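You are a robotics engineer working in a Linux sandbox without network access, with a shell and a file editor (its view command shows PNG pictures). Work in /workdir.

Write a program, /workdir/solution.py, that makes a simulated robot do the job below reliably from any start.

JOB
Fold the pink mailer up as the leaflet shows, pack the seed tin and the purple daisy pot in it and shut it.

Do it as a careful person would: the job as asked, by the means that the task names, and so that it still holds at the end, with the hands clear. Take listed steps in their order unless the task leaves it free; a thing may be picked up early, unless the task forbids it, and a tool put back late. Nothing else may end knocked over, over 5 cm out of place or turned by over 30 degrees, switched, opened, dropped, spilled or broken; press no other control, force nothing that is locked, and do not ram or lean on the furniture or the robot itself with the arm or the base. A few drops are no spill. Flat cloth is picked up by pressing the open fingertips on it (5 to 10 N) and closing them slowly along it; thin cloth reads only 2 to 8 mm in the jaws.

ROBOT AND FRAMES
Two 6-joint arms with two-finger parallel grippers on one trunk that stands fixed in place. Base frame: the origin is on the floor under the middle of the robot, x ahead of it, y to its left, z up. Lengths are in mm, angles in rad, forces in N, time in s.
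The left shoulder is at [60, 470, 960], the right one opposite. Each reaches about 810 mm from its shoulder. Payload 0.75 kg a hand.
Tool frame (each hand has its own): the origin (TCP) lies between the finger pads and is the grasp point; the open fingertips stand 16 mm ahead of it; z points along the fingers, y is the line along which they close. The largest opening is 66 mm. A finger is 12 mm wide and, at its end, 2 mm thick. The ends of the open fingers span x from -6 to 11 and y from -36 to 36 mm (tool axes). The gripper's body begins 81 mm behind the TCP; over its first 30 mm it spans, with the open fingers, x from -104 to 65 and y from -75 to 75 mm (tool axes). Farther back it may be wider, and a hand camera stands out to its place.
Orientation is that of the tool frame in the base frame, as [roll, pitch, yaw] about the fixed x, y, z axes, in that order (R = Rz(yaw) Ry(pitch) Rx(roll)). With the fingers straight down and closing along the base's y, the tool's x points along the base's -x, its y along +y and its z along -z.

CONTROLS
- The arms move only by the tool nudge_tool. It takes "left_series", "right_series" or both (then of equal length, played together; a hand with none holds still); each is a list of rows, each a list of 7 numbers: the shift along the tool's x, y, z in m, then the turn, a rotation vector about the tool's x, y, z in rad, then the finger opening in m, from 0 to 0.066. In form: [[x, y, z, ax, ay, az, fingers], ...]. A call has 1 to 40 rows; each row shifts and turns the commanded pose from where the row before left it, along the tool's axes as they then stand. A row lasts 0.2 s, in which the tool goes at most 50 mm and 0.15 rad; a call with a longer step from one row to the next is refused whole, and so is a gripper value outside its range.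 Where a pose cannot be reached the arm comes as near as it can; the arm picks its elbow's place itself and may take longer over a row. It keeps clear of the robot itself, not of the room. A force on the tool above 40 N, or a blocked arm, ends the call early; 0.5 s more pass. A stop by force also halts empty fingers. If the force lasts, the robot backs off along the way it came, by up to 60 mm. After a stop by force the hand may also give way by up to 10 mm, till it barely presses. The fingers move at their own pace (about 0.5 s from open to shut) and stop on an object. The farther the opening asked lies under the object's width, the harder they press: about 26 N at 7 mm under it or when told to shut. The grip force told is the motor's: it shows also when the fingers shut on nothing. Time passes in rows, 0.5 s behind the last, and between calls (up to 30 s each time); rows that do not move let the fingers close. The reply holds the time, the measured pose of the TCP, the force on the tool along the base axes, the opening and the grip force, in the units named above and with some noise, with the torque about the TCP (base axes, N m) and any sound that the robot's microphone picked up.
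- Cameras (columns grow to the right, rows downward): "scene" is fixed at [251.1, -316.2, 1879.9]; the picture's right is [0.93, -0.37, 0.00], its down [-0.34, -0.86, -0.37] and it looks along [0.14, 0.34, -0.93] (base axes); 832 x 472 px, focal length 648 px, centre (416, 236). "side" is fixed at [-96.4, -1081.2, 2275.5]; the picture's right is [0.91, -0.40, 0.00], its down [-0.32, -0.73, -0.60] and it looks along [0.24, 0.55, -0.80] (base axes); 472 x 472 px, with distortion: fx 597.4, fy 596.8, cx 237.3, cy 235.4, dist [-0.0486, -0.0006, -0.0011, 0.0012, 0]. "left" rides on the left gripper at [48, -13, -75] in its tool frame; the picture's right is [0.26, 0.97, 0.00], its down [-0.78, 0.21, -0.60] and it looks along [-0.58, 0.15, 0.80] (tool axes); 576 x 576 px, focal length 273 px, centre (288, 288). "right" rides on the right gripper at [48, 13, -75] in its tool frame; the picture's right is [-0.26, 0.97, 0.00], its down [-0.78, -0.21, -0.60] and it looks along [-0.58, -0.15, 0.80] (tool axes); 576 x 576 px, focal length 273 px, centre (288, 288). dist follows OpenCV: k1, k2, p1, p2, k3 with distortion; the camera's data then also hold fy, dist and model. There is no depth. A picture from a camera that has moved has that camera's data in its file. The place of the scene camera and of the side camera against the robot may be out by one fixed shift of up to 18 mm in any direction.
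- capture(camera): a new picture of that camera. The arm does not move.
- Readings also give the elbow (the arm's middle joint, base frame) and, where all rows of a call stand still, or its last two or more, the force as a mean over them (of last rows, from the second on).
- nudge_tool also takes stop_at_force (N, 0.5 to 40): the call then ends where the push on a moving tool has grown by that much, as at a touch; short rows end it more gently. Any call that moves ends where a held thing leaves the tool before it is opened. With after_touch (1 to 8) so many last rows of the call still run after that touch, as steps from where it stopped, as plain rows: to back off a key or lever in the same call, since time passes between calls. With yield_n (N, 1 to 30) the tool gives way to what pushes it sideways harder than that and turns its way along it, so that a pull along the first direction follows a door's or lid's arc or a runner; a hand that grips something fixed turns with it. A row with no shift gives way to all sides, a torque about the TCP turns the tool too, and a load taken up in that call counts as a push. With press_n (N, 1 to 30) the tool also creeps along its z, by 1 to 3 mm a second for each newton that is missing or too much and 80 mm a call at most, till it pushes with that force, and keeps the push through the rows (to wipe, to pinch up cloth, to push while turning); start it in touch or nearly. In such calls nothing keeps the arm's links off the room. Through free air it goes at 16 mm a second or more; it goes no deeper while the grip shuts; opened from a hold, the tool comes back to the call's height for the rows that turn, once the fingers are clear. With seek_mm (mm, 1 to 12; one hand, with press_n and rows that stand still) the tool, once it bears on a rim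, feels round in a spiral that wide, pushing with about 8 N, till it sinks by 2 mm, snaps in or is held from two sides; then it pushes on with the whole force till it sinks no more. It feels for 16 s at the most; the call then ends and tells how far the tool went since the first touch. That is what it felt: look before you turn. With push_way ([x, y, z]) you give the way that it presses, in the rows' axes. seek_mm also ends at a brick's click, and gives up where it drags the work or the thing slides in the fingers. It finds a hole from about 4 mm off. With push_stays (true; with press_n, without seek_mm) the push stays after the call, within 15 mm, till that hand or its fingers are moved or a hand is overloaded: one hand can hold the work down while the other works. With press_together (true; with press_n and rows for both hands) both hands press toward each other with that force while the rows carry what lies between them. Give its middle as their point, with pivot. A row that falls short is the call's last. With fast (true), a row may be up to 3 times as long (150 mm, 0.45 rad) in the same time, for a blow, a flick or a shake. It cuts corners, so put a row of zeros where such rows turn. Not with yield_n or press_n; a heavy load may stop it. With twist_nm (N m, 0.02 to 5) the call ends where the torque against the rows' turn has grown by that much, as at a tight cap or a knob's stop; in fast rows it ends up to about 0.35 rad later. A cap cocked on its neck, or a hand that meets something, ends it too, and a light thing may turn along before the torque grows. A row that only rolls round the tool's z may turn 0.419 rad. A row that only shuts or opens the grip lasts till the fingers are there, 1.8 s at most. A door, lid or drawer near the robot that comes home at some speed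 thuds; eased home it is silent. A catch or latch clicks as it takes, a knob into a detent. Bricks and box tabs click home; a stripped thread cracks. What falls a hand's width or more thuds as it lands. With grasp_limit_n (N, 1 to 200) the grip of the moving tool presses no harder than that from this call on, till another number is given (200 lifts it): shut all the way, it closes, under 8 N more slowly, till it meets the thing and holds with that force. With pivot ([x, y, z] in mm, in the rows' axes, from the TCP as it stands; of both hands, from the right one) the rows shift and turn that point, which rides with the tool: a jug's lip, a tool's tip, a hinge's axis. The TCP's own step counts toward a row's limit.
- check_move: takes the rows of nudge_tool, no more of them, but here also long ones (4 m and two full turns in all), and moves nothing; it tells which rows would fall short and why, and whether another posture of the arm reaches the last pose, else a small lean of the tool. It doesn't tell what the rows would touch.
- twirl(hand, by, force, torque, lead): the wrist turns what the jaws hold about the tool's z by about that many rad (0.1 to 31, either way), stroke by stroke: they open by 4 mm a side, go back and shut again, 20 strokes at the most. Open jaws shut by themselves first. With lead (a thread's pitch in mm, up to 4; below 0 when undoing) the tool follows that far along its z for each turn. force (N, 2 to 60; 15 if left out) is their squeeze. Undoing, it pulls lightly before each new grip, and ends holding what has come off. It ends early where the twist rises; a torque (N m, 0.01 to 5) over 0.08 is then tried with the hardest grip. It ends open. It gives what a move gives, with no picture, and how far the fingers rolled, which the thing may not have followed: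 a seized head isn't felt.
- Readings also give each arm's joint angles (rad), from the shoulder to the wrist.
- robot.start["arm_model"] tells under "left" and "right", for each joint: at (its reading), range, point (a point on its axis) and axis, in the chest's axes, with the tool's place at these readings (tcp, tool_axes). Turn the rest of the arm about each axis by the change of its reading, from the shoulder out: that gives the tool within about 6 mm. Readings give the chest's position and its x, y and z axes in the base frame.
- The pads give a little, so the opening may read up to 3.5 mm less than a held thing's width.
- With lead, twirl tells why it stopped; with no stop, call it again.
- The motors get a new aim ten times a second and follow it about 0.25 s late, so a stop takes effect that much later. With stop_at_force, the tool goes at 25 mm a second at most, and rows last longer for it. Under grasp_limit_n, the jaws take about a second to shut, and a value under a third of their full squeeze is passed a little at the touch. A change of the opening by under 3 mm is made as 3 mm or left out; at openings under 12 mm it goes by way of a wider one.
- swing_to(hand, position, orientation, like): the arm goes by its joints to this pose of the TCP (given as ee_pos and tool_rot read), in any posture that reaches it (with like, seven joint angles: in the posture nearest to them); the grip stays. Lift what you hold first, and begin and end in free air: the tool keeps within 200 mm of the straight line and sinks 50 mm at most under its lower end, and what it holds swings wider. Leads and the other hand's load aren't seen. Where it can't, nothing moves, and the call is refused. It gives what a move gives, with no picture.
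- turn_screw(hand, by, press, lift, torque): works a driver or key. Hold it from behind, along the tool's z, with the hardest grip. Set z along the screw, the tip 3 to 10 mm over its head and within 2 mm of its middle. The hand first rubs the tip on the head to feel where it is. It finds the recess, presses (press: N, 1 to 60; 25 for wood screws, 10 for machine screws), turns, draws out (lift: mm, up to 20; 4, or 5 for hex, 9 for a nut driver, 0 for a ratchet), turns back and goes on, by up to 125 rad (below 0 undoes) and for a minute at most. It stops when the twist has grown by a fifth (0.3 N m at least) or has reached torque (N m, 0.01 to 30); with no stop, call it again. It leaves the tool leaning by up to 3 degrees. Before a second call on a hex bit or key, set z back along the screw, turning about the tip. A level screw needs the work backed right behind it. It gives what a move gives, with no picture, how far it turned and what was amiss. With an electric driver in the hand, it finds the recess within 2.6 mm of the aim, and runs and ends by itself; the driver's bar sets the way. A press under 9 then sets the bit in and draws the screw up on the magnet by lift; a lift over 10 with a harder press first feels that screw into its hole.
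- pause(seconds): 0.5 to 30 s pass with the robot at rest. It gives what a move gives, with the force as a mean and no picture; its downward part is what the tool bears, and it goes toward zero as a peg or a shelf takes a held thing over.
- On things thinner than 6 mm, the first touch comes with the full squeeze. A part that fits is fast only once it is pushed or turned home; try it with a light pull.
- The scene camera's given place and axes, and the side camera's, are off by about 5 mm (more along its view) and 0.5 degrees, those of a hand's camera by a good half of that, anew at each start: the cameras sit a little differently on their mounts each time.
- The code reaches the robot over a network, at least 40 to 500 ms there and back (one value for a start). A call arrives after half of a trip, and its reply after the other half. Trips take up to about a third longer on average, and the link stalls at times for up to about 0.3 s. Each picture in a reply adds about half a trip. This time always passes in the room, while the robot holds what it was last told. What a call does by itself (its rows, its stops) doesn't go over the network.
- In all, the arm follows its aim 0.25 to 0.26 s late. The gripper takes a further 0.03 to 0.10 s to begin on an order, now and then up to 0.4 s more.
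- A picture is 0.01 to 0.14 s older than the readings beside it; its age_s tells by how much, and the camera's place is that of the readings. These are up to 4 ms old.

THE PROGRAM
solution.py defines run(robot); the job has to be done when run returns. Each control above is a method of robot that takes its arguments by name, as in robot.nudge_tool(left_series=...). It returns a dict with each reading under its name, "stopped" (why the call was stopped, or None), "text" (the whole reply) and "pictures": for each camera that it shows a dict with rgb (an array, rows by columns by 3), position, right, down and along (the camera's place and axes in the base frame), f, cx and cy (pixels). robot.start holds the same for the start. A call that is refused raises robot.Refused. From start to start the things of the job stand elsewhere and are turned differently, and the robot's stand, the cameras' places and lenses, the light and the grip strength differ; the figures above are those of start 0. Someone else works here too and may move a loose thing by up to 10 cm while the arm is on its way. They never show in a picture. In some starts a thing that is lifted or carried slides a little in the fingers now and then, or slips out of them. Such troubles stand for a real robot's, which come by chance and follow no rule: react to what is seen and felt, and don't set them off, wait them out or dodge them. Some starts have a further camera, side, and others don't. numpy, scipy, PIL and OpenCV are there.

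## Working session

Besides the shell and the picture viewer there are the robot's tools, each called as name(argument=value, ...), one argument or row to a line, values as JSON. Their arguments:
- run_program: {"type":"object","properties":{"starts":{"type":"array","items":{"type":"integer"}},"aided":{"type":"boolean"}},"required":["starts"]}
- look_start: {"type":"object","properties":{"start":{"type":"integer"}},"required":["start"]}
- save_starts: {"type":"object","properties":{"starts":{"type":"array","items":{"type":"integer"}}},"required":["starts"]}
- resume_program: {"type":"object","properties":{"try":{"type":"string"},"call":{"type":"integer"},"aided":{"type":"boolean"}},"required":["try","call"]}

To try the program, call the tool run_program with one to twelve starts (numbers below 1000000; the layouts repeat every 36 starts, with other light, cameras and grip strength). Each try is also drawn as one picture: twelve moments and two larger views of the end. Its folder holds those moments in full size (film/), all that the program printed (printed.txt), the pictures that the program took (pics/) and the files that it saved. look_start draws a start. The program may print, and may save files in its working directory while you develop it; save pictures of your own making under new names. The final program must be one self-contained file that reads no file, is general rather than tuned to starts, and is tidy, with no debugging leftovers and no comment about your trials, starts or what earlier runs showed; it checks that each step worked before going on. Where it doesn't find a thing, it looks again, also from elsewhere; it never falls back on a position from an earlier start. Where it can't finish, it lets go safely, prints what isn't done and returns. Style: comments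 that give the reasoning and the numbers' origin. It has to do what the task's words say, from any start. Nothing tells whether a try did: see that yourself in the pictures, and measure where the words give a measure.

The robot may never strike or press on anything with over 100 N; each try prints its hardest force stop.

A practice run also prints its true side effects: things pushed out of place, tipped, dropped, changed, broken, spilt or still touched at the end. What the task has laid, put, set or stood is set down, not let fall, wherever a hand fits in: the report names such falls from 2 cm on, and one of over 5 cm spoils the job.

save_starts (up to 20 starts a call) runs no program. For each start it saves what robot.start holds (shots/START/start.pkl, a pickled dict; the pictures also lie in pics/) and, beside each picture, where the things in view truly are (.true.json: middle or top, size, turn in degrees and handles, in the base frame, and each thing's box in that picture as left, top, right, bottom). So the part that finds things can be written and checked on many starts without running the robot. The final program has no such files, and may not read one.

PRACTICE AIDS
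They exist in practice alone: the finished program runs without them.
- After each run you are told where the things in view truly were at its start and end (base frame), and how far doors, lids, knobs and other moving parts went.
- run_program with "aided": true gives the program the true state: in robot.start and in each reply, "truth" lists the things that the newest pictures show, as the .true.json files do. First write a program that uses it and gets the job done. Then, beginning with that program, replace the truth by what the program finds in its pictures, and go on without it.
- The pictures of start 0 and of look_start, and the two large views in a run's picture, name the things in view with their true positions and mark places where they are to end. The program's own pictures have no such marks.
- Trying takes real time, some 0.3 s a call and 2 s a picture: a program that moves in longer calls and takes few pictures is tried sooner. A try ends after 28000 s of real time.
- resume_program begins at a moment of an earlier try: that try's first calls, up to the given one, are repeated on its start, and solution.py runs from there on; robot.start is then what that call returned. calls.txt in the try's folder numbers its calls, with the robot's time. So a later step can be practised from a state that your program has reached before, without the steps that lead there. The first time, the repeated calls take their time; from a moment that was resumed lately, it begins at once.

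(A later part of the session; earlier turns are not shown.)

run_program(
  starts=[450,738,3618,90,198,378,52,40,70,59],
  aided=true,
)

```text
start 450: the program ran to its end; ended at 319 s after 189 calls; force stops 0; side effects: none; picture: runs/090_start450/film.png
truly, at the start (base frame, mm): pink mailer middle [236.0, 3.0, 741.0], turned -98.0 degrees; seed tin middle [274.0, -280.0, 749.0], turned 0.0 degrees; pink mailer inside top [240.0, 3.0, 743.0], turned -98.0 degrees; purple daisy pot middle [469.0, -247.0, 758.0], turned 94.0 degrees; pink mailer back wall middle [322.0, -9.0, 741.0], turned to -0.0 degrees (shut 90.0, open 0.0); pink mailer left back ear middle [336.0, 94.0, 741.0], turned to 0.0 degrees (shut 90.0, open 0.0); pink mailer left outer wall middle [253.0, 118.0, 741.0], turned to -0.0 degrees (shut 90.0, open 0.0); pink mailer left wall top middle [258.0, 154.0, 741.0], turned to 0.0 degrees (shut 90.0, open 0.0); pink mailer lid middle [406.0, -21.0, 741.0], turned to -0.0 degrees (shut 90.0, open 0.0); pink mailer front wall middle [151.0, 16.0, 741.0], turned to 0.0 degrees (shut 90.0, open 0.0); pink mailer left lid wing middle [420.0, 73.0, 741.0], turned to 0.0 degrees (shut 90.0, open 0.0); pink mailer right back ear middle [306.0, -112.0, 741.0], turned to 0.0 degrees (shut 90.0, open 0.0); pink mailer left front ear middle [167.0, 118.0, 741.0], turned to -0.0 degrees (shut 90.0, open 0.0); pink mailer right outer wall middle [220.0, -111.0, 741.0], turned to -0.0 degrees (shut 90.0, open 0.0); pink mailer left inner wall middle [263.0, 188.0, 741.0], turned to 0.0 degrees (shut 90.0, open 0.0); pink mailer right lid wing middle [392.0, -116.0, 741.0], turned to 0.0 degrees (shut 90.0, open 0.0)
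truly, at the end (base frame, mm): pink mailer middle [288.0, 39.0, 741.0], turned -92.0 degrees; seed tin middle [534.0, -283.0, 749.0], turned -1.0 degrees; pink mailer inside top [292.0, 39.0, 743.0], turned -92.0 degrees; purple daisy pot middle [627.0, -308.0, 758.0], turned 88.0 degrees; pink mailer right outer wall middle [283.0, -77.0, 742.0], turned to 0.0 degrees (shut 90.0, open 0.0); pink mailer right back ear middle [369.0, -69.0, 742.0], turned to 0.1 degrees (shut 90.0, open 0.0); pink mailer right wall top middle [282.0, -113.0, 742.0], turned to 0.0 degrees (shut 90.0, open 0.0); pink mailer right front ear middle [199.0, -61.0, 742.0], turned to 0.0 degrees (shut 90.0, open 0.0); pink mailer back wall middle [375.0, 35.0, 741.0], turned to -0.0 degrees (shut 90.0, open 0.0); pink mailer front wall middle [202.0, 42.0, 742.0], turned to 0.0 degrees (shut 90.0, open 0.0); pink mailer right inner wall middle [280.0, -148.0, 742.0], turned to 0.0 degrees (shut 90.0, open 0.0); pink mailer left outer wall middle [293.0, 155.0, 742.0], turned to 0.0 degrees (shut 90.0, open 0.0); pink mailer right lid wing middle [455.0, -64.0, 742.0], turned to 0.1 degrees (shut 90.0, open 0.0); pink mailer lid middle [459.0, 31.0, 741.0], turned to 0.0 degrees (shut 90.0, open 0.0); pink mailer left back ear middle [377.0, 139.0, 742.0], turned to 0.0 degrees (shut 90.0, open 0.0); pink mailer left front ear middle [207.0, 146.0, 742.0], turned to 0.0 degrees (shut 90.0, open 0.0)
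truly, parts that move: pink mailer back wall turns from 90 (shut) to 0 (open) degrees: -0 at the start, -0 to -0 on the way, -0 at the end; pink mailer left back ear turns from 90 (shut) to 0 (open) degrees: 0 at the start, 0 to 0 on the way, 0 at the end; pink mailer left outer wall turns from 90 (shut) to 0 (open) degrees: -0 at the start, -0 to -0 on the way, 0 at the end; pink mailer left wall top turns from 90 (shut) to 0 (open) degrees: 0 at the start, 0 to 0 on the way, 0 at the end; pink mailer lid turns from 90 (shut) to 0 (open) degrees: -0 at the start, -0 to -0 on the way, 0 at the end; pink mailer front wall turns from 90 (shut) to 0 (open) degrees: 0 at the start, 0 to 0 on the way, 0 at the end; pink mailer left lid wing turns from 90 (shut) to 0 (open) degrees: 0 at the start, 0 to 34.4 on the way, 34.4 at the end; pink mailer right back ear turns from 90 (shut) to 0 (open) degrees: 0 at the start, 0 to 0.1 on the way, 0.1 at the end

start 738: the program ran to its end; ended at 404 s after 205 calls; force stops 0; side effects: gift box is still touched; picture: runs/090_start738/film.png
truly, at the start (base frame, mm): pink mailer middle [236.0, 3.0, 741.0], turned -98.0 degrees; seed tin middle [274.0, -280.0, 749.0], turned 0.0 degrees; pink mailer inside top [240.0, 3.0, 743.0], turned -98.0 degrees; purple daisy pot middle [469.0, -247.0, 758.0], turned 94.0 degrees; pink mailer back wall middle [322.0, -9.0, 741.0], turned to -0.0 degrees (shut 90.0, open 0.0); pink mailer left back ear middle [336.0, 94.0, 741.0], turned to 0.0 degrees (shut 90.0, open 0.0); pink mailer right back ear middle [306.0, -112.0, 741.0], turned to 0.0 degrees (shut 90.0, open 0.0); pink mailer lid middle [406.0, -21.0, 741.0], turned to -0.0 degrees (shut 90.0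, open 0.0); pink mailer left outer wall middle [253.0, 118.0, 741.0], turned to -0.0 degrees (shut 90.0, open 0.0); pink mailer right outer wall middle [220.0, -111.0, 741.0], turned to -0.0 degrees (shut 90.0, open 0.0); pink mailer front wall middle [151.0, 16.0, 741.0], turned to 0.0 degrees (shut 90.0, open 0.0); pink mailer left lid wing middle [420.0, 73.0, 741.0], turned to 0.0 degrees (shut 90.0, open 0.0); pink mailer left wall top middle [258.0, 154.0, 741.0], turned to 0.0 degrees (shut 90.0, open 0.0); pink mailer right lid wing middle [392.0, -116.0, 741.0], turned to 0.0 degrees (shut 90.0, open 0.0); pink mailer right wall top middle [214.0, -147.0, 741.0], turned to 0.0 degrees (shut 90.0, open 0.0); pink mailer left front ear middle [167.0, 118.0, 741.0], turned to -0.0 degrees (shut 90.0, open 0.0)
truly, at the end (base frame, mm): pink mailer middle [286.0, 35.0, 741.0], turned -92.0 degrees; seed tin middle [532.0, -293.0, 749.0], turned -11.0 degrees; pink mailer inside top [290.0, 35.0, 743.0], turned -92.0 degrees; purple daisy pot middle [628.0, -311.0, 758.0], turned 79.0 degrees; pink mailer right outer wall middle [282.0, -81.0, 742.0], turned to 0.0 degrees (shut 90.0, open 0.0); pink mailer right wall top middle [281.0, -117.0, 742.0], turned to 0.0 degrees (shut 90.0, open 0.0); pink mailer right back ear middle [368.0, -72.0, 742.0], turned to 0.1 degrees (shut 90.0, open 0.0); pink mailer right front ear middle [198.0, -66.0, 742.0], turned to 0.0 degrees (shut 90.0, open 0.0); pink mailer back wall middle [373.0, 32.0, 741.0], turned to -0.0 degrees (shut 90.0, open 0.0); pink mailer front wall middle [200.0, 38.0, 742.0], turned to 0.0 degrees (shut 90.0, open 0.0); pink mailer right inner wall middle [280.0, -152.0, 742.0], turned to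 0.0 degrees (shut 90.0, open 0.0); pink mailer right lid wing middle [454.0, -67.0, 742.0], turned to 0.1 degrees (shut 90.0, open 0.0); pink mailer left outer wall middle [290.0, 151.0, 741.0], turned to -0.0 degrees (shut 90.0, open 0.0); pink mailer lid middle [458.0, 29.0, 741.0], turned to 0.0 degrees (shut 90.0, open 0.0); pink mailer left back ear middle [375.0, 136.0, 742.0], turned to 0.0 degrees (shut 90.0, open 0.0); pink mailer left front ear middle [205.0, 142.0, 742.0], turned to 0.0 degrees (shut 90.0, open 0.0)
truly, parts that move: pink mailer back wall turns from 90 (shut) to 0 (open) degrees: -0 at the start, -0 to -0 on the way, -0 at the end; pink mailer left back ear turns from 90 (shut) to 0 (open) degrees: 0 at the start, 0 to 0 on the way, 0 at the end; pink mailer right back ear turns from 90 (shut) to 0 (open) degrees: 0 at the start, 0 to 0.1 on the way, 0.1 at the end; pink mailer lid turns from 90 (shut) to 0 (open) degrees: -0 at the start, -0 to -0 on the way, 0 at the end; pink mailer left outer wall turns from 90 (shut) to 0 (open) degrees: -0 at the start, -0 to -0 on the way, -0 at the end; pink mailer right outer wall turns from 90 (shut) to 0 (open) degrees: -0 at the start, -0 to -0 on the way, 0 at the end; pink mailer front wall turns from 90 (shut) to 0 (open) degrees: 0 at the start, 0 to 0 on the way, 0 at the end; pink mailer left lid wing turns from 90 (shut) to 0 (open) degrees: 0 at the start, 0 to 32 on the way, 32 at the end

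start 3618: the program ran to its end; ended at 338 s after 192 calls; force stops 0; side effects: gift box is still touched; picture: runs/090_start3618/film.png
truly, at the start (base frame, mm): pink mailer middle [236.0, 3.0, 741.0], turned -98.0 degrees; seed tin middle [274.0, -280.0, 749.0], turned 0.0 degrees; pink mailer inside top [240.0, 3.0, 743.0], turned -98.0 degrees; purple daisy pot middle [469.0, -247.0, 758.0], turned 94.0 degrees; pink mailer back wall middle [322.0, -9.0, 741.0], turned to -0.0 degrees (shut 90.0, open 0.0); pink mailer left back ear middle [336.0, 94.0, 741.0], turned to 0.0 degrees (shut 90.0, open 0.0); pink mailer lid middle [406.0, -21.0, 741.0], turned to -0.0 degrees (shut 90.0, open 0.0); pink mailer left lid wing middle [420.0, 73.0, 741.0], turned to 0.0 degrees (shut 90.0, open 0.0); pink mailer left outer wall middle [253.0, 118.0, 741.0], turned to -0.0 degrees (shut 90.0, open 0.0); pink mailer right back ear middle [306.0, -112.0, 741.0], turned to 0.0 degrees (shut 90.0, open 0.0); pink mailer right lid wing middle [392.0, -116.0, 741.0], turned to 0.0 degrees (shut 90.0, open 0.0); pink mailer tuck flap middle [486.0, -33.0, 741.0], turned to -0.0 degrees (shut 90.0, open 0.0); pink mailer left wall top middle [258.0, 154.0, 741.0], turned to 0.0 degrees (shut 90.0, open 0.0); pink mailer left inner wall middle [263.0, 188.0, 741.0], turned to 0.0 degrees (shut 90.0, open 0.0); pink mailer right outer wall middle [220.0, -111.0, 741.0], turned to -0.0 degrees (shut 90.0, open 0.0); pink mailer front wall middle [151.0, 16.0, 741.0], turned to 0.0 degrees (shut 90.0, open 0.0)
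truly, at the end (base frame, mm): pink mailer middle [289.0, 39.0, 741.0], turned -92.0 degrees; seed tin middle [662.0, -324.0, 749.0], turned -25.0 degrees; pink mailer inside top [293.0, 39.0, 743.0], turned -92.0 degrees; purple daisy pot middle [579.0, -310.0, 758.0], turned 88.0 degrees; pink mailer right outer wall middle [285.0, -77.0, 742.0], turned to 0.0 degrees (shut 90.0, open 0.0); pink mailer right wall top middle [283.0, -113.0, 742.0], turned to 0.0 degrees (shut 90.0, open 0.0); pink mailer right front ear middle [200.0, -62.0, 742.0], turned to 0.0 degrees (shut 90.0, open 0.0); pink mailer right back ear middle [370.0, -68.0, 742.0], turned to 0.0 degrees (shut 90.0, open 0.0); pink mailer front wall middle [203.0, 42.0, 742.0], turned to 0.0 degrees (shut 90.0, open 0.0); pink mailer back wall middle [375.0, 36.0, 741.0], turned to -0.0 degrees (shut 90.0, open 0.0); pink mailer right inner wall middle [282.0, -148.0, 742.0], turned to 0.0 degrees (shut 90.0, open 0.0); pink mailer left outer wall middle [293.0, 155.0, 742.0], turned to 0.0 degrees (shut 90.0, open 0.0); pink mailer right lid wing middle [457.0, -64.0, 742.0], turned to 0.1 degrees (shut 90.0, open 0.0); pink mailer lid middle [460.0, 32.0, 741.0], turned to 0.0 degrees (shut 90.0, open 0.0); pink mailer left front ear middle [208.0, 145.0, 742.0], turned to 0.0 degrees (shut 90.0, open 0.0); pink mailer left back ear middle [378.0, 139.0, 742.0], turned to 0.0 degrees (shut 90.0, open 0.0)
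truly, parts that move: pink mailer back wall turns from 90 (shut) to 0 (open) degrees: -0 at the start, -0 to -0 on the way, -0 at the end; pink mailer left back ear turns from 90 (shut) to 0 (open) degrees: 0 at the start, 0 to 0 on the way, 0 at the end; pink mailer lid turns from 90 (shut) to 0 (open) degrees: -0 at the start, -0 to -0 on the way, 0 at the end; pink mailer left lid wing turns from 90 (shut) to 0 (open) degrees: 0 at the start, 0 to 32.5 on the way, 32.5 at the end; pink mailer left outer wall turns from 90 (shut) to 0 (open) degrees: -0 at the start, -0 to -0 on the way, 0 at the end; pink mailer right back ear turns from 90 (shut) to 0 (open) degrees: 0 at the start, 0 to 0 on the way, 0 at the end; pink mailer right lid wing turns from 90 (shut) to 0 (open) degrees: 0 at the start, 0 to 0.1 on the way, 0.1 at the end; pink mailer tuck flap turns from 90 (shut) to 0 (open) degrees: -0 at the start, -0 to 0.3 on the way, 0.3 at the end

start 90: the program ran to its end; ended at 352 s after 197 calls; force stops 0; side effects: gift box is still touched; picture: runs/090_start90/film.png
truly, at the start (base frame, mm): pink mailer middle [236.0, 3.0, 741.0], turned -98.0 degrees; seed tin middle [274.0, -280.0, 749.0], turned 0.0 degrees; pink mailer inside top [240.0, 3.0, 743.0], turned -98.0 degrees; purple daisy pot middle [469.0, -247.0, 758.0], turned 94.0 degrees; pink mailer back wall middle [322.0, -9.0, 741.0], turned to -0.0 degrees (shut 90.0, open 0.0); pink mailer left back ear middle [336.0, 94.0, 741.0], turned to 0.0 degrees (shut 90.0, open 0.0); pink mailer lid middle [406.0, -21.0, 741.0], turned to -0.0 degrees (shut 90.0, open 0.0); pink mailer left lid wing middle [420.0, 73.0, 741.0], turned to 0.0 degrees (shut 90.0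, open 0.0); pink mailer left outer wall middle [253.0, 118.0, 741.0], turned to -0.0 degrees (shut 90.0, open 0.0); pink mailer right back ear middle [306.0, -112.0, 741.0], turned to 0.0 degrees (shut 90.0, open 0.0); pink mailer tuck flap middle [486.0, -33.0, 741.0], turned to -0.0 degrees (shut 90.0, open 0.0); pink mailer right lid wing middle [392.0, -116.0, 741.0], turned to 0.0 degrees (shut 90.0, open 0.0); pink mailer left wall top middle [258.0, 154.0, 741.0], turned to 0.0 degrees (shut 90.0, open 0.0); pink mailer left inner wall middle [263.0, 188.0, 741.0], turned to 0.0 degrees (shut 90.0, open 0.0); pink mailer right outer wall middle [220.0, -111.0, 741.0], turned to -0.0 degrees (shut 90.0, open 0.0); pink mailer front wall middle [151.0, 16.0, 741.0], turned to 0.0 degrees (shut 90.0, open 0.0)
truly, at the end (base frame, mm): pink mailer middle [290.0, 38.0, 741.0], turned -93.0 degrees; seed tin middle [522.0, -295.0, 749.0], turned -11.0 degrees; pink mailer inside top [294.0, 38.0, 743.0], turned -93.0 degrees; purple daisy pot middle [596.0, -309.0, 758.0], turned 89.0 degrees; pink mailer right outer wall middle [285.0, -78.0, 742.0], turned to 0.0 degrees (shut 90.0, open 0.0); pink mailer right back ear middle [370.0, -69.0, 742.0], turned to 0.1 degrees (shut 90.0, open 0.0); pink mailer right wall top middle [283.0, -114.0, 742.0], turned to 0.0 degrees (shut 90.0, open 0.0); pink mailer right front ear middle [200.0, -62.0, 742.0], turned to 0.0 degrees (shut 90.0, open 0.0); pink mailer back wall middle [376.0, 34.0, 741.0], turned to -0.0 degrees (shut 90.0, open 0.0); pink mailer front wall middle [204.0, 42.0, 742.0], turned to 0.0 degrees (shut 90.0, open 0.0); pink mailer right inner wall middle [282.0, -149.0, 742.0], turned to 0.0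 degrees (shut 90.0, open 0.0); pink mailer right lid wing middle [457.0, -65.0, 742.0], turned to 0.1 degrees (shut 90.0, open 0.0); pink mailer left outer wall middle [295.0, 154.0, 741.0], turned to -0.0 degrees (shut 90.0, open 0.0); pink mailer lid middle [461.0, 31.0, 741.0], turned to 0.0 degrees (shut 90.0, open 0.0); pink mailer left back ear middle [379.0, 138.0, 742.0], turned to 0.0 degrees (shut 90.0, open 0.0); pink mailer left front ear middle [209.0, 146.0, 742.0], turned to 0.0 degrees (shut 90.0, open 0.0)
truly, parts that move: pink mailer back wall turns from 90 (shut) to 0 (open) degrees: -0 at the start, -0 to -0 on the way, -0 at the end; pink mailer left back ear turns from 90 (shut) to 0 (open) degrees: 0 at the start, 0 to 0 on the way, 0 at the end; pink mailer lid turns from 90 (shut) to 0 (open) degrees: -0 at the start, -0 to -0 on the way, 0 at the end; pink mailer left lid wing turns from 90 (shut) to 0 (open) degrees: 0 at the start, 0 to 34.9 on the way, 34.9 at the end; pink mailer left outer wall turns from 90 (shut) to 0 (open) degrees: -0 at the start, -0 to -0 on the way, -0 at the end; pink mailer right back ear turns from 90 (shut) to 0 (open) degrees: 0 at the start, 0 to 0.1 on the way, 0.1 at the end; pink mailer tuck flap turns from 90 (shut) to 0 (open) degrees: -0 at the start, -0 to 0.3 on the way, 0.3 at the end; pink mailer right lid wing turns from 90 (shut) to 0 (open) degrees: 0 at the start, 0 to 0.1 on the way, 0.1 at the end

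start 198: the program ran to its end; ended at 407 s after 187 calls; force stops 0; side effects: gift box is still touched; picture: runs/090_start198/film.png
truly, at the start (base frame, mm): pink mailer middle [236.0, 3.0, 741.0], turned -98.0 degrees; seed tin middle [274.0, -280.0, 749.0], turned 0.0 degrees; pink mailer inside top [240.0, 3.0, 743.0], turned -98.0 degrees; purple daisy pot middle [469.0, -247.0, 758.0], turned 94.0 degrees; pink mailer back wall middle [322.0, -9.0, 741.0], turned to -0.0 degrees (shut 90.0, open 0.0); pink mailer left back ear middle [336.0, 94.0, 741.0], turned to 0.0 degrees (shut 90.0, open 0.0); pink mailer left outer wall middle [253.0, 118.0, 741.0], turned to -0.0 degrees (shut 90.0, open 0.0); pink mailer left wall top middle [258.0, 154.0, 741.0], turned to 0.0 degrees (shut 90.0, open 0.0); pink mailer lid middle [406.0, -21.0, 741.0], turned to -0.0 degrees (shut 90.0, open 0.0); pink mailer front wall middle [151.0, 16.0, 741.0], turned to 0.0 degrees (shut 90.0, open 0.0); pink mailer left lid wing middle [420.0, 73.0, 741.0], turned to 0.0 degrees (shut 90.0, open 0.0); pink mailer right back ear middle [306.0, -112.0, 741.0], turned to 0.0 degrees (shut 90.0, open 0.0); pink mailer left front ear middle [167.0, 118.0, 741.0], turned to -0.0 degrees (shut 90.0, open 0.0); pink mailer right outer wall middle [220.0, -111.0, 741.0], turned to -0.0 degrees (shut 90.0, open 0.0); pink mailer left inner wall middle [263.0, 188.0, 741.0], turned to 0.0 degrees (shut 90.0, open 0.0); pink mailer right lid wing middle [392.0, -116.0, 741.0], turned to 0.0 degrees (shut 90.0, open 0.0)
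truly, at the end (base frame, mm): pink mailer middle [288.0, 37.0, 741.0], turned -92.0 degrees; seed tin middle [524.0, -294.0, 749.0], turned -11.0 degrees; pink mailer inside top [292.0, 37.0, 743.0], turned -92.0 degrees; purple daisy pot middle [609.0, -312.0, 758.0], turned 87.0 degrees; pink mailer right outer wall middle [284.0, -79.0, 742.0], turned to 0.0 degrees (shut 90.0, open 0.0); pink mailer right wall top middle [283.0, -115.0, 742.0], turned to 0.0 degrees (shut 90.0, open 0.0); pink mailer right back ear middle [370.0, -70.0, 742.0], turned to 0.1 degrees (shut 90.0, open 0.0); pink mailer right front ear middle [200.0, -64.0, 742.0], turned to 0.0 degrees (shut 90.0, open 0.0); pink mailer back wall middle [375.0, 34.0, 741.0], turned to -0.0 degrees (shut 90.0, open 0.0); pink mailer front wall middle [202.0, 40.0, 742.0], turned to 0.0 degrees (shut 90.0, open 0.0); pink mailer right inner wall middle [282.0, -150.0, 742.0], turned to 0.0 degrees (shut 90.0, open 0.0); pink mailer right lid wing middle [456.0, -65.0, 742.0], turned to 0.1 degrees (shut 90.0, open 0.0); pink mailer left outer wall middle [293.0, 153.0, 742.0], turned to 0.0 degrees (shut 90.0, open 0.0); pink mailer lid middle [460.0, 31.0, 741.0], turned to 0.0 degrees (shut 90.0, open 0.0); pink mailer left back ear middle [377.0, 138.0, 742.0], turned to 0.0 degrees (shut 90.0, open 0.0); pink mailer left front ear middle [207.0, 144.0, 742.0], turned to 0.0 degrees (shut 90.0, open 0.0)
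truly, parts that move: pink mailer back wall turns from 90 (shut) to 0 (open) degrees: -0 at the start, -0 to -0 on the way, -0 at the end; pink mailer left back ear turns from 90 (shut) to 0 (open) degrees: 0 at the start, 0 to 0 on the way, 0 at the end; pink mailer left outer wall turns from 90 (shut) to 0 (open) degrees: -0 at the start, -0 to -0 on the way, 0 at the end; pink mailer left wall top turns from 90 (shut) to 0 (open) degrees: 0 at the start, 0 to 0 on the way, 0 at the end; pink mailer lid turns from 90 (shut) to 0 (open) degrees: -0 at the start, -0 to -0 on the way, 0 at the end; pink mailer front wall turns from 90 (shut) to 0 (open) degrees: 0 at the start, 0 to 0 on the way, 0 at the end; pink mailer left lid wing turns from 90 (shut) to 0 (open) degrees: 0 at the start, 0 to 33.7 on the way, 33.7 at the end; pink mailer right back ear turns from 90 (shut) to 0 (open) degrees: 0 at the start, 0 to 0.1 on the way, 0.1 at the end

start 378: the program ran to its end; ended at 1150 s after 635 calls; force stops 0; side effects: none; picture: runs/090_start378/film.png
truly, at the start (base frame, mm): pink mailer middle [236.0, 3.0, 741.0], turned -98.0 degrees; seed tin middle [274.0, -280.0, 749.0], turned 0.0 degrees; pink mailer inside top [240.0, 3.0, 743.0], turned -98.0 degrees; purple daisy pot middle [469.0, -247.0, 758.0], turned 94.0 degrees; pink mailer back wall middle [322.0, -9.0, 741.0], turned to -0.0 degrees (shut 90.0, open 0.0); pink mailer left back ear middle [336.0, 94.0, 741.0], turned to 0.0 degrees (shut 90.0, open 0.0); pink mailer left outer wall middle [253.0, 118.0, 741.0], turned to -0.0 degrees (shut 90.0, open 0.0); pink mailer right lid wing middle [392.0, -116.0, 741.0], turned to 0.0 degrees (shut 90.0, open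 0.0); pink mailer right inner wall middle [209.0, -182.0, 741.0], turned to 0.0 degrees (shut 90.0, open 0.0); pink mailer lid middle [406.0, -21.0, 741.0], turned to -0.0 degrees (shut 90.0, open 0.0); pink mailer right back ear middle [306.0, -112.0, 741.0], turned to 0.0 degrees (shut 90.0, open 0.0); pink mailer front wall middle [151.0, 16.0, 741.0], turned to 0.0 degrees (shut 90.0, open 0.0); pink mailer left wall top middle [258.0, 154.0, 741.0], turned to 0.0 degrees (shut 90.0, open 0.0); pink mailer left lid wing middle [420.0, 73.0, 741.0], turned to 0.0 degrees (shut 90.0, open 0.0); pink mailer right outer wall middle [220.0, -111.0, 741.0], turned to -0.0 degrees (shut 90.0, open 0.0); pink mailer right wall top middle [214.0, -147.0, 741.0], turned to 0.0 degrees (shut 90.0, open 0.0)
truly, at the end (base frame, mm): pink mailer middle [385.0, 9.0, 741.0], turned -91.0 degrees; seed tin middle [379.0, -12.0, 752.0], turned -22.0 degrees; pink mailer inside top [389.0, 9.0, 743.0], turned -91.0 degrees; purple daisy pot middle [407.0, 38.0, 761.0], turned 95.0 degrees; pink mailer right wall top middle [384.0, -71.0, 806.0], turned to 93.6 degrees (shut 90.0, open 0.0); pink mailer left wall top middle [385.0, 89.0, 806.0], turned to 93.3 degrees (shut 90.0, open 0.0); pink mailer right outer wall middle [384.0, -75.0, 774.0], turned to 89.6 degrees (shut 90.0, open 0.0); pink mailer right lid wing middle [385.0, -62.0, 780.0], turned to 91.9 degrees (shut 90.0, open 0.0); pink mailer left outer wall middle [385.0, 92.0, 774.0], turned to 89.6 degrees (shut 90.0, open 0.0); pink mailer right back ear middle [413.0, -72.0, 772.0], turned to 89.5 degrees (shut 90.0, open 0.0); pink mailer right inner wall middle [384.0, -68.0, 774.0], turned to 85.7 degrees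 (shut 90.0, open 0.0); pink mailer left lid wing middle [387.0, 80.0, 780.0], turned to 92.9 degrees (shut 90.0, open 0.0); pink mailer right front ear middle [353.0, -71.0, 773.0], turned to 89.5 degrees (shut 90.0, open 0.0); pink mailer left back ear middle [415.0, 89.0, 772.0], turned to 89.5 degrees (shut 90.0, open 0.0); pink mailer left inner wall middle [385.0, 85.0, 774.0], turned to 86.1 degrees (shut 90.0, open 0.0); pink mailer left front ear middle [355.0, 89.0, 773.0], turned to 89.5 degrees (shut 90.0, open 0.0)
truly, parts that move: pink mailer back wall turns from 90 (shut) to 0 (open) degrees: -0 at the start, -0 to 148.7 on the way, 90.6 at the end; pink mailer left back ear turns from 90 (shut) to 0 (open) degrees: 0 at the start, -15.7 to 172 on the way, 89.5 at the end; pink mailer left outer wall turns from 90 (shut) to 0 (open) degrees: -0 at the start, -0.3 to 90.5 on the way, 89.6 at the end; pink mailer right lid wing turns from 90 (shut) to 0 (open) degrees: 0 at the start, 0 to 172 on the way, 91.9 at the end; pink mailer right inner wall turns from 90 (shut) to 0 (open) degrees: 0 at the start, 0 to 106.4 on the way, 85.7 at the end; pink mailer lid turns from 90 (shut) to 0 (open) degrees: -0 at the start, -7.8 to 91.5 on the way, 91.5 at the end; pink mailer right back ear turns from 90 (shut) to 0 (open) degrees: 0 at the start, -27.1 to 172 on the way, 89.5 at the end; pink mailer front wall turns from 90 (shut) to 0 (open) degrees: 0 at the start, 0 to 142.6 on the way, 89.3 at the end

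start 52: the program ran to its end; ended at 1237 s after 649 calls; force stops 0; side effects: none; picture: runs/090_start52/film.png
truly, at the start (base frame, mm): pink mailer middle [243.0, 57.0, 741.0], turned -102.0 degrees; seed tin middle [280.0, -279.0, 749.0], turned 53.0 degrees; pink mailer inside top [247.0, 56.0, 743.0], turned -102.0 degrees; purple daisy pot middle [309.0, -193.0, 758.0], turned 173.0 degrees; pink mailer back wall middle [328.0, 39.0, 741.0], turned to -0.0 degrees (shut 90.0, open 0.0); pink mailer left back ear middle [347.0, 141.0, 741.0], turned to 0.0 degrees (shut 90.0, open 0.0); pink mailer lid middle [411.0, 22.0, 741.0], turned to -0.0 degrees (shut 90.0, open 0.0); pink mailer left lid wing middle [430.0, 116.0, 741.0], turned to 0.0 degrees (shut 90.0, open 0.0); pink mailer left outer wall middle [267.0, 171.0, 741.0], turned to -0.0 degrees (shut 90.0, open 0.0); pink mailer right back ear middle [305.0, -62.0, 741.0], turned to 0.0 degrees (shut 90.0, open 0.0); pink mailer right lid wing middle [392.0, -72.0, 741.0], turned to 0.0 degrees (shut 90.0, open 0.0); pink mailer left wall top middle [274.0, 206.0, 741.0], turned to 0.0 degrees (shut 90.0, open 0.0); pink mailer tuck flap middle [490.0, 6.0, 741.0], turned to -0.0 degrees (shut 90.0, open 0.0); pink mailer right outer wall middle [220.0, -57.0, 741.0], turned to -0.0 degrees (shut 90.0, open 0.0); pink mailer left inner wall middle [281.0, 240.0, 741.0], turned to 0.0 degrees (shut 90.0, open 0.0); pink mailer front wall middle [159.0, 74.0, 741.0], turned to 0.0 degrees (shut 90.0, open 0.0)
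truly, at the end (base frame, mm): pink mailer middle [376.0, 20.0, 741.0], turned -92.0 degrees; seed tin middle [372.0, 4.0, 752.0], turned 41.0 degrees; pink mailer inside top [380.0, 20.0, 743.0], turned -92.0 degrees; purple daisy pot middle [396.0, 49.0, 761.0], turned 175.0 degrees; pink mailer right wall top middle [374.0, -60.0, 806.0], turned to 93.3 degrees (shut 90.0, open 0.0); pink mailer left wall top middle [379.0, 100.0, 806.0], turned to 92.6 degrees (shut 90.0, open 0.0); pink mailer right outer wall middle [374.0, -63.0, 774.0], turned to 89.6 degrees (shut 90.0, open 0.0); pink mailer left outer wall middle [379.0, 104.0, 774.0], turned to 89.6 degrees (shut 90.0, open 0.0); pink mailer right back ear middle [403.0, -61.0, 772.0], turned to 89.5 degrees (shut 90.0, open 0.0); pink mailer right lid wing middle [375.0, -50.0, 780.0], turned to 94.2 degrees (shut 90.0, open 0.0); pink mailer right inner wall middle [374.0, -56.0, 774.0], turned to 86.1 degrees (shut 90.0, open 0.0); pink mailer left lid wing middle [380.0, 91.0, 780.0], turned to 92.5 degrees (shut 90.0, open 0.0); pink mailer left inner wall middle [379.0, 96.0, 774.0], turned to 86.8 degrees (shut 90.0, open 0.0); pink mailer left back ear middle [408.0, 99.0, 772.0], turned to 89.8 degrees (shut 90.0, open 0.0); pink mailer right front ear middle [343.0, -59.0, 773.0], turned to 89.5 degrees (shut 90.0, open 0.0); pink mailer left front ear middle [348.0, 101.0, 773.0], turned to 89.7 degrees (shut 90.0, open 0.0)
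truly, parts that move: pink mailer back wall turns from 90 (shut) to 0 (open) degrees: -0 at the start, -0 to 147.7 on the way, 90.6 at the end; pink mailer left back ear turns from 90 (shut) to 0 (open) degrees: 0 at the start, -14.1 to 172 on the way, 89.8 at the end; pink mailer lid turns from 90 (shut) to 0 (open) degrees: -0 at the start, -8.8 to 91.5 on the way, 91.5 at the end; pink mailer left lid wing turns from 90 (shut) to 0 (open) degrees: 0 at the start, -4.9 to 172 on the way, 92.5 at the end; pink mailer left outer wall turns from 90 (shut) to 0 (open) degrees: -0 at the start, -0 to 90.6 on the way, 89.6 at the end; pink mailer right back ear turns from 90 (shut) to 0 (open) degrees: 0 at the start, -24.1 to 172 on the way, 89.5 at the end; pink mailer right lid wing turns from 90 (shut) to 0 (open) degrees: 0 at the start, 0 to 172 on the way, 94.2 at the end; pink mailer left wall top turns from 90 (shut) to 0 (open) degrees: 0 at the start, 0 to 93.6 on the way, 92.6 at the end

start 40: the program ran to its end; ended at 1328 s after 662 calls; force stops 0; side effects: none; picture: runs/090_start40/film.png
truly, at the start (base frame, mm): pink mailer middle [324.0, 155.0, 741.0], turned -97.0 degrees; seed tin middle [366.0, -113.0, 749.0], turned -155.0 degrees; pink mailer inside top [328.0, 155.0, 743.0], turned -97.0 degrees; purple daisy pot middle [537.0, -58.0, 758.0], turned -86.0 degrees; pink mailer right inner wall middle [301.0, -30.0, 742.0], turned to -0.0 degrees (shut 90.0, open 0.0); pink mailer right wall top middle [305.0, 5.0, 742.0], turned to -0.0 degrees (shut 90.0, open 0.0); pink mailer right outer wall middle [310.0, 40.0, 742.0], turned to -0.0 degrees (shut 90.0, open 0.0); pink mailer right back ear middle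 [396.0, 42.0, 742.0], turned to 0.0 degrees (shut 90.0, open 0.0); pink mailer right lid wing middle [482.0, 39.0, 742.0], turned to 0.0 degrees (shut 90.0, open 0.0); pink mailer right front ear middle [227.0, 63.0, 741.0], turned to -0.0 degrees (shut 90.0, open 0.0); pink mailer back wall middle [410.0, 145.0, 741.0], turned to 0.0 degrees (shut 90.0, open 0.0); pink mailer front wall middle [238.0, 166.0, 741.0], turned to 0.0 degrees (shut 90.0, open 0.0); pink mailer left outer wall middle [338.0, 271.0, 741.0], turned to -0.0 degrees (shut 90.0, open 0.0); pink mailer left front ear middle [252.0, 269.0, 742.0], turned to 0.0 degrees (shut 90.0, open 0.0); pink mailer lid middle [494.0, 134.0, 742.0], turned to 0.0 degrees (shut 90.0, open 0.0); pink mailer left back ear middle [421.0, 248.0, 741.0], turned to 0.0 degrees (shut 90.0, open 0.0)
truly, at the end (base frame, mm): pink mailer middle [388.0, 12.0, 741.0], turned -93.0 degrees; seed tin middle [386.0, -3.0, 752.0], turned -170.0 degrees; pink mailer inside top [392.0, 12.0, 743.0], turned -93.0 degrees; purple daisy pot middle [408.0, 41.0, 761.0], turned -80.0 degrees; pink mailer right wall top middle [384.0, -68.0, 806.0], turned to 92.9 degrees (shut 90.0, open 0.0); pink mailer left wall top middle [392.0, 93.0, 806.0], turned to 93.2 degrees (shut 90.0, open 0.0); pink mailer right outer wall middle [384.0, -71.0, 774.0], turned to 89.6 degrees (shut 90.0, open 0.0); pink mailer right back ear middle [413.0, -69.0, 772.0], turned to 90.0 degrees (shut 90.0, open 0.0); pink mailer right lid wing middle [386.0, -58.0, 780.0], turned to 92.7 degrees (shut 90.0, open 0.0); pink mailer right inner wall middle [384.0, -64.0, 774.0], turned to 86.5 degrees (shut 90.0, open 0.0); pink mailer left outer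 wall middle [392.0, 96.0, 774.0], turned to 89.6 degrees (shut 90.0, open 0.0); pink mailer right front ear middle [353.0, -66.0, 773.0], turned to 90.0 degrees (shut 90.0, open 0.0); pink mailer left lid wing middle [393.0, 83.0, 780.0], turned to 92.4 degrees (shut 90.0, open 0.0); pink mailer left inner wall middle [392.0, 89.0, 774.0], turned to 86.2 degrees (shut 90.0, open 0.0); pink mailer left back ear middle [421.0, 91.0, 772.0], turned to 89.5 degrees (shut 90.0, open 0.0); pink mailer left front ear middle [361.0, 94.0, 773.0], turned to 89.5 degrees (shut 90.0, open 0.0)
truly, parts that move: pink mailer right inner wall turns from 90 (shut) to 0 (open) degrees: -0 at the start, -0 to 109.8 on the way, 86.5 at the end; pink mailer right wall top turns from 90 (shut) to 0 (open) degrees: -0 at the start, -0 to 98.9 on the way, 92.9 at the end; pink mailer right outer wall turns from 90 (shut) to 0 (open) degrees: -0 at the start, -0.9 to 90.7 on the way, 89.6 at the end; pink mailer right back ear turns from 90 (shut) to 0 (open) degrees: 0 at the start, -31 to 172 on the way, 90 at the end; pink mailer right lid wing turns from 90 (shut) to 0 (open) degrees: 0 at the start, 0 to 172 on the way, 92.7 at the end; pink mailer right front ear turns from 90 (shut) to 0 (open) degrees: -0 at the start, -12.5 to 172 on the way, 90 at the end; pink mailer back wall turns from 90 (shut) to 0 (open) degrees: 0 at the start, 0 to 150.1 on the way, 91.2 at the end; pink mailer front wall turns from 90 (shut) to 0 (open) degrees: 0 at the start, 0 to 143.7 on the way, 89.2 at the end

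start 70: the program ran to its end; ended at 1224 s after 614 calls; force stops 0; side effects: none; picture: runs/090_start70/film.png
truly, at the start (base frame, mm): pink mailer middle [284.0, 84.0, 741.0], turned -121.0 degrees; seed tin middle [307.0, -157.0, 749.0], turned -178.0 degrees; pink mailer inside top [287.0, 82.0, 743.0], turned -121.0 degrees; purple daisy pot middle [553.0, -164.0, 758.0], turned -52.0 degrees; pink mailer right lid wing middle [382.0, -86.0, 741.0], turned to 0.0 degrees (shut 90.0, open 0.0); pink mailer left outer wall middle [343.0, 184.0, 741.0], turned to -0.0 degrees (shut 90.0, open 0.0); pink mailer left wall top middle [361.0, 215.0, 741.0], turned to 0.0 degrees (shut 90.0, open 0.0); pink mailer right back ear middle [303.0, -49.0, 741.0], turned to 0.0 degrees (shut 90.0, open 0.0); pink mailer left back ear middle [410.0, 130.0, 741.0], turned to 0.0 degrees (shut 90.0, open 0.0); pink mailer left front ear middle [264.0, 217.0, 741.0], turned to -0.0 degrees (shut 90.0, open 0.0); pink mailer back wall middle [358.0, 40.0, 741.0], turned to -0.0 degrees (shut 90.0, open 0.0); pink mailer left inner wall middle [379.0, 245.0, 741.0], turned to 0.0 degrees (shut 90.0, open 0.0); pink mailer front wall middle [209.0, 128.0, 741.0], turned to 0.0 degrees (shut 90.0, open 0.0); pink mailer lid middle [431.0, -4.0, 741.0], turned to -0.0 degrees (shut 90.0, open 0.0); pink mailer tuck flap middle [500.0, -45.0, 741.0], turned to -0.0 degrees (shut 90.0, open 0.0); pink mailer left lid wing middle [480.0, 79.0, 741.0], turned to 0.0 degrees (shut 90.0, open 0.0)
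truly, at the end (base frame, mm): pink mailer middle [396.0, 7.0, 741.0], turned -91.0 degrees; seed tin middle [393.0, -11.0, 752.0], turned 170.0 degrees; pink mailer inside top [400.0, 7.0, 743.0], turned -91.0 degrees; purple daisy pot middle [415.0, 35.0, 761.0], turned -44.0 degrees; pink mailer left wall top middle [398.0, 87.0, 806.0], turned to 93.0 degrees (shut 90.0, open 0.0); pink mailer right wall top middle [395.0, -73.0, 806.0], turned to 93.0 degrees (shut 90.0, open 0.0); pink mailer right outer wall middle [395.0, -77.0, 774.0], turned to 89.6 degrees (shut 90.0, open 0.0); pink mailer left outer wall middle [398.0, 90.0, 774.0], turned to 89.6 degrees (shut 90.0, open 0.0); pink mailer left lid wing middle [400.0, 78.0, 780.0], turned to 92.4 degrees (shut 90.0, open 0.0); pink mailer right lid wing middle [396.0, -64.0, 780.0], turned to 93.3 degrees (shut 90.0, open 0.0); pink mailer right back ear middle [424.0, -74.0, 772.0], turned to 89.6 degrees (shut 90.0, open 0.0); pink mailer left back ear middle [428.0, 86.0, 772.0], turned to 89.6 degrees (shut 90.0, open 0.0); pink mailer right inner wall middle [395.0, -70.0, 774.0], turned to 86.4 degrees (shut 90.0, open 0.0); pink mailer left inner wall middle [398.0, 83.0, 774.0], turned to 86.4 degrees (shut 90.0, open 0.0); pink mailer left front ear middle [368.0, 88.0, 773.0], turned to 89.6 degrees (shut 90.0, open 0.0); pink mailer lid middle [397.0, 7.0, 804.0], turned to 91.5 degrees (shut 90.0, open 0.0)
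truly, parts that move: pink mailer right lid wing turns from 90 (shut) to 0 (open) degrees: 0 at the start, -0.2 to 172 on the way, 93.3 at the end; pink mailer left outer wall turns from 90 (shut) to 0 (open) degrees: -0 at the start, -0.3 to 90.5 on the way, 89.6 at the end; pink mailer left wall top turns from 90 (shut) to 0 (open) degrees: 0 at the start, 0 to 97.9 on the way, 93 at the end; pink mailer right back ear turns from 90 (shut) to 0 (open) degrees: 0 at the start, -28.3 to 172 on the way, 89.6 at the end; pink mailer left back ear turns from 90 (shut) to 0 (open) degrees: 0 at the start, -18.3 to 172 on the way, 89.6 at the end; pink mailer left front ear turns from 90 (shut) to 0 (open) degrees: -0 at the start, -10.2 to 172 on the way, 89.6 at the end; pink mailer back wall turns from 90 (shut) to 0 (open) degrees: -0 at the start, -0 to 149.3 on the way, 90 at the end; pink mailer left inner wall turns from 90 (shut) to 0 (open) degrees: 0 at the start, 0 to 109.3 on the way, 86.4 at the end

start 59: the program ran to its end; ended at 1145 s after 653 calls; force stops 0; side effects: none; picture: runs/090_start59/film.png
truly, at the start (base frame, mm): pink mailer middle [269.0, 154.0, 741.0], turned -112.0 degrees; seed tin middle [335.0, -85.0, 749.0], turned -164.0 degrees; pink mailer inside top [273.0, 152.0, 743.0], turned -112.0 degrees; purple daisy pot middle [467.0, -119.0, 758.0], turned 121.0 degrees; pink mailer right lid wing middle [393.0, 1.0, 741.0], turned to 0.0 degrees (shut 90.0, open 0.0); pink mailer right back ear middle [310.0, 26.0, 741.0], turned to 0.0 degrees (shut 90.0, open 0.0); pink mailer right inner wall middle [200.0, -21.0, 741.0], turned to 0.0 degrees (shut 90.0, open 0.0); pink mailer right wall top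 middle [213.0, 12.0, 741.0], turned to 0.0 degrees (shut 90.0, open 0.0); pink mailer right outer wall middle [226.0, 46.0, 741.0], turned to -0.0 degrees (shut 90.0, open 0.0); pink mailer left back ear middle [386.0, 219.0, 741.0], turned to 0.0 degrees (shut 90.0, open 0.0); pink mailer left outer wall middle [312.0, 261.0, 741.0], turned to -0.0 degrees (shut 90.0, open 0.0); pink mailer left wall top middle [325.0, 295.0, 741.0], turned to 0.0 degrees (shut 90.0, open 0.0); pink mailer lid middle [429.0, 91.0, 741.0], turned to -0.0 degrees (shut 90.0, open 0.0); pink mailer back wall middle [350.0, 122.0, 741.0], turned to -0.0 degrees (shut 90.0, open 0.0); pink mailer left inner wall middle [338.0, 328.0, 741.0], turned to 0.0 degrees (shut 90.0, open 0.0); pink mailer left lid wing middle [464.0, 180.0, 741.0], turned to 0.0 degrees (shut 90.0, open 0.0)
truly, at the end (base frame, mm): pink mailer middle [387.0, 19.0, 741.0], turned -90.0 degrees; seed tin middle [383.0, 3.0, 752.0], turned -175.0 degrees; pink mailer inside top [391.0, 19.0, 743.0], turned -90.0 degrees; purple daisy pot middle [408.0, 49.0, 761.0], turned 129.0 degrees; pink mailer right wall top middle [387.0, -61.0, 806.0], turned to 93.3 degrees (shut 90.0, open 0.0); pink mailer left wall top middle [388.0, 99.0, 806.0], turned to 92.9 degrees (shut 90.0, open 0.0); pink mailer right outer wall middle [387.0, -64.0, 774.0], turned to 89.6 degrees (shut 90.0, open 0.0); pink mailer left outer wall middle [388.0, 103.0, 774.0], turned to 89.6 degrees (shut 90.0, open 0.0); pink mailer right lid wing middle [389.0, -52.0, 780.0], turned to 92.0 degrees (shut 90.0, open 0.0); pink mailer right back ear middle [417.0, -61.0, 772.0], turned to 89.5 degrees (shut 90.0, open 0.0); pink mailer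 right inner wall middle [387.0, -57.0, 774.0], turned to 86.1 degrees (shut 90.0, open 0.0); pink mailer left lid wing middle [389.0, 90.0, 780.0], turned to 91.9 degrees (shut 90.0, open 0.0); pink mailer left inner wall middle [388.0, 96.0, 774.0], turned to 86.4 degrees (shut 90.0, open 0.0); pink mailer left back ear middle [417.0, 99.0, 772.0], turned to 89.6 degrees (shut 90.0, open 0.0); pink mailer right front ear middle [357.0, -61.0, 773.0], turned to 89.5 degrees (shut 90.0, open 0.0); pink mailer left front ear middle [357.0, 99.0, 773.0], turned to 89.7 degrees (shut 90.0, open 0.0)
truly, parts that move: pink mailer right lid wing turns from 90 (shut) to 0 (open) degrees: 0 at the start, 0 to 172 on the way, 92 at the end; pink mailer right back ear turns from 90 (shut) to 0 (open) degrees: 0 at the start, -25.9 to 172 on the way, 89.5 at the end; pink mailer right inner wall turns from 90 (shut) to 0 (open) degrees: 0 at the start, 0 to 109.3 on the way, 86.1 at the end; pink mailer right wall top turns from 90 (shut) to 0 (open) degrees: 0 at the start, 0 to 99.3 on the way, 93.3 at the end; pink mailer right outer wall turns from 90 (shut) to 0 (open) degrees: -0 at the start, -0.1 to 90.4 on the way, 89.6 at the end; pink mailer left back ear turns from 90 (shut) to 0 (open) degrees: 0 at the start, -16.2 to 172 on the way, 89.6 at the end; pink mailer left outer wall turns from 90 (shut) to 0 (open) degrees: -0 at the start, -0.4 to 90.5 on the way, 89.6 at the end; pink mailer left wall top turns from 90 (shut) to 0 (open) degrees: 0 at the start, 0 to 94.1 on the way, 92.9 at the end
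```

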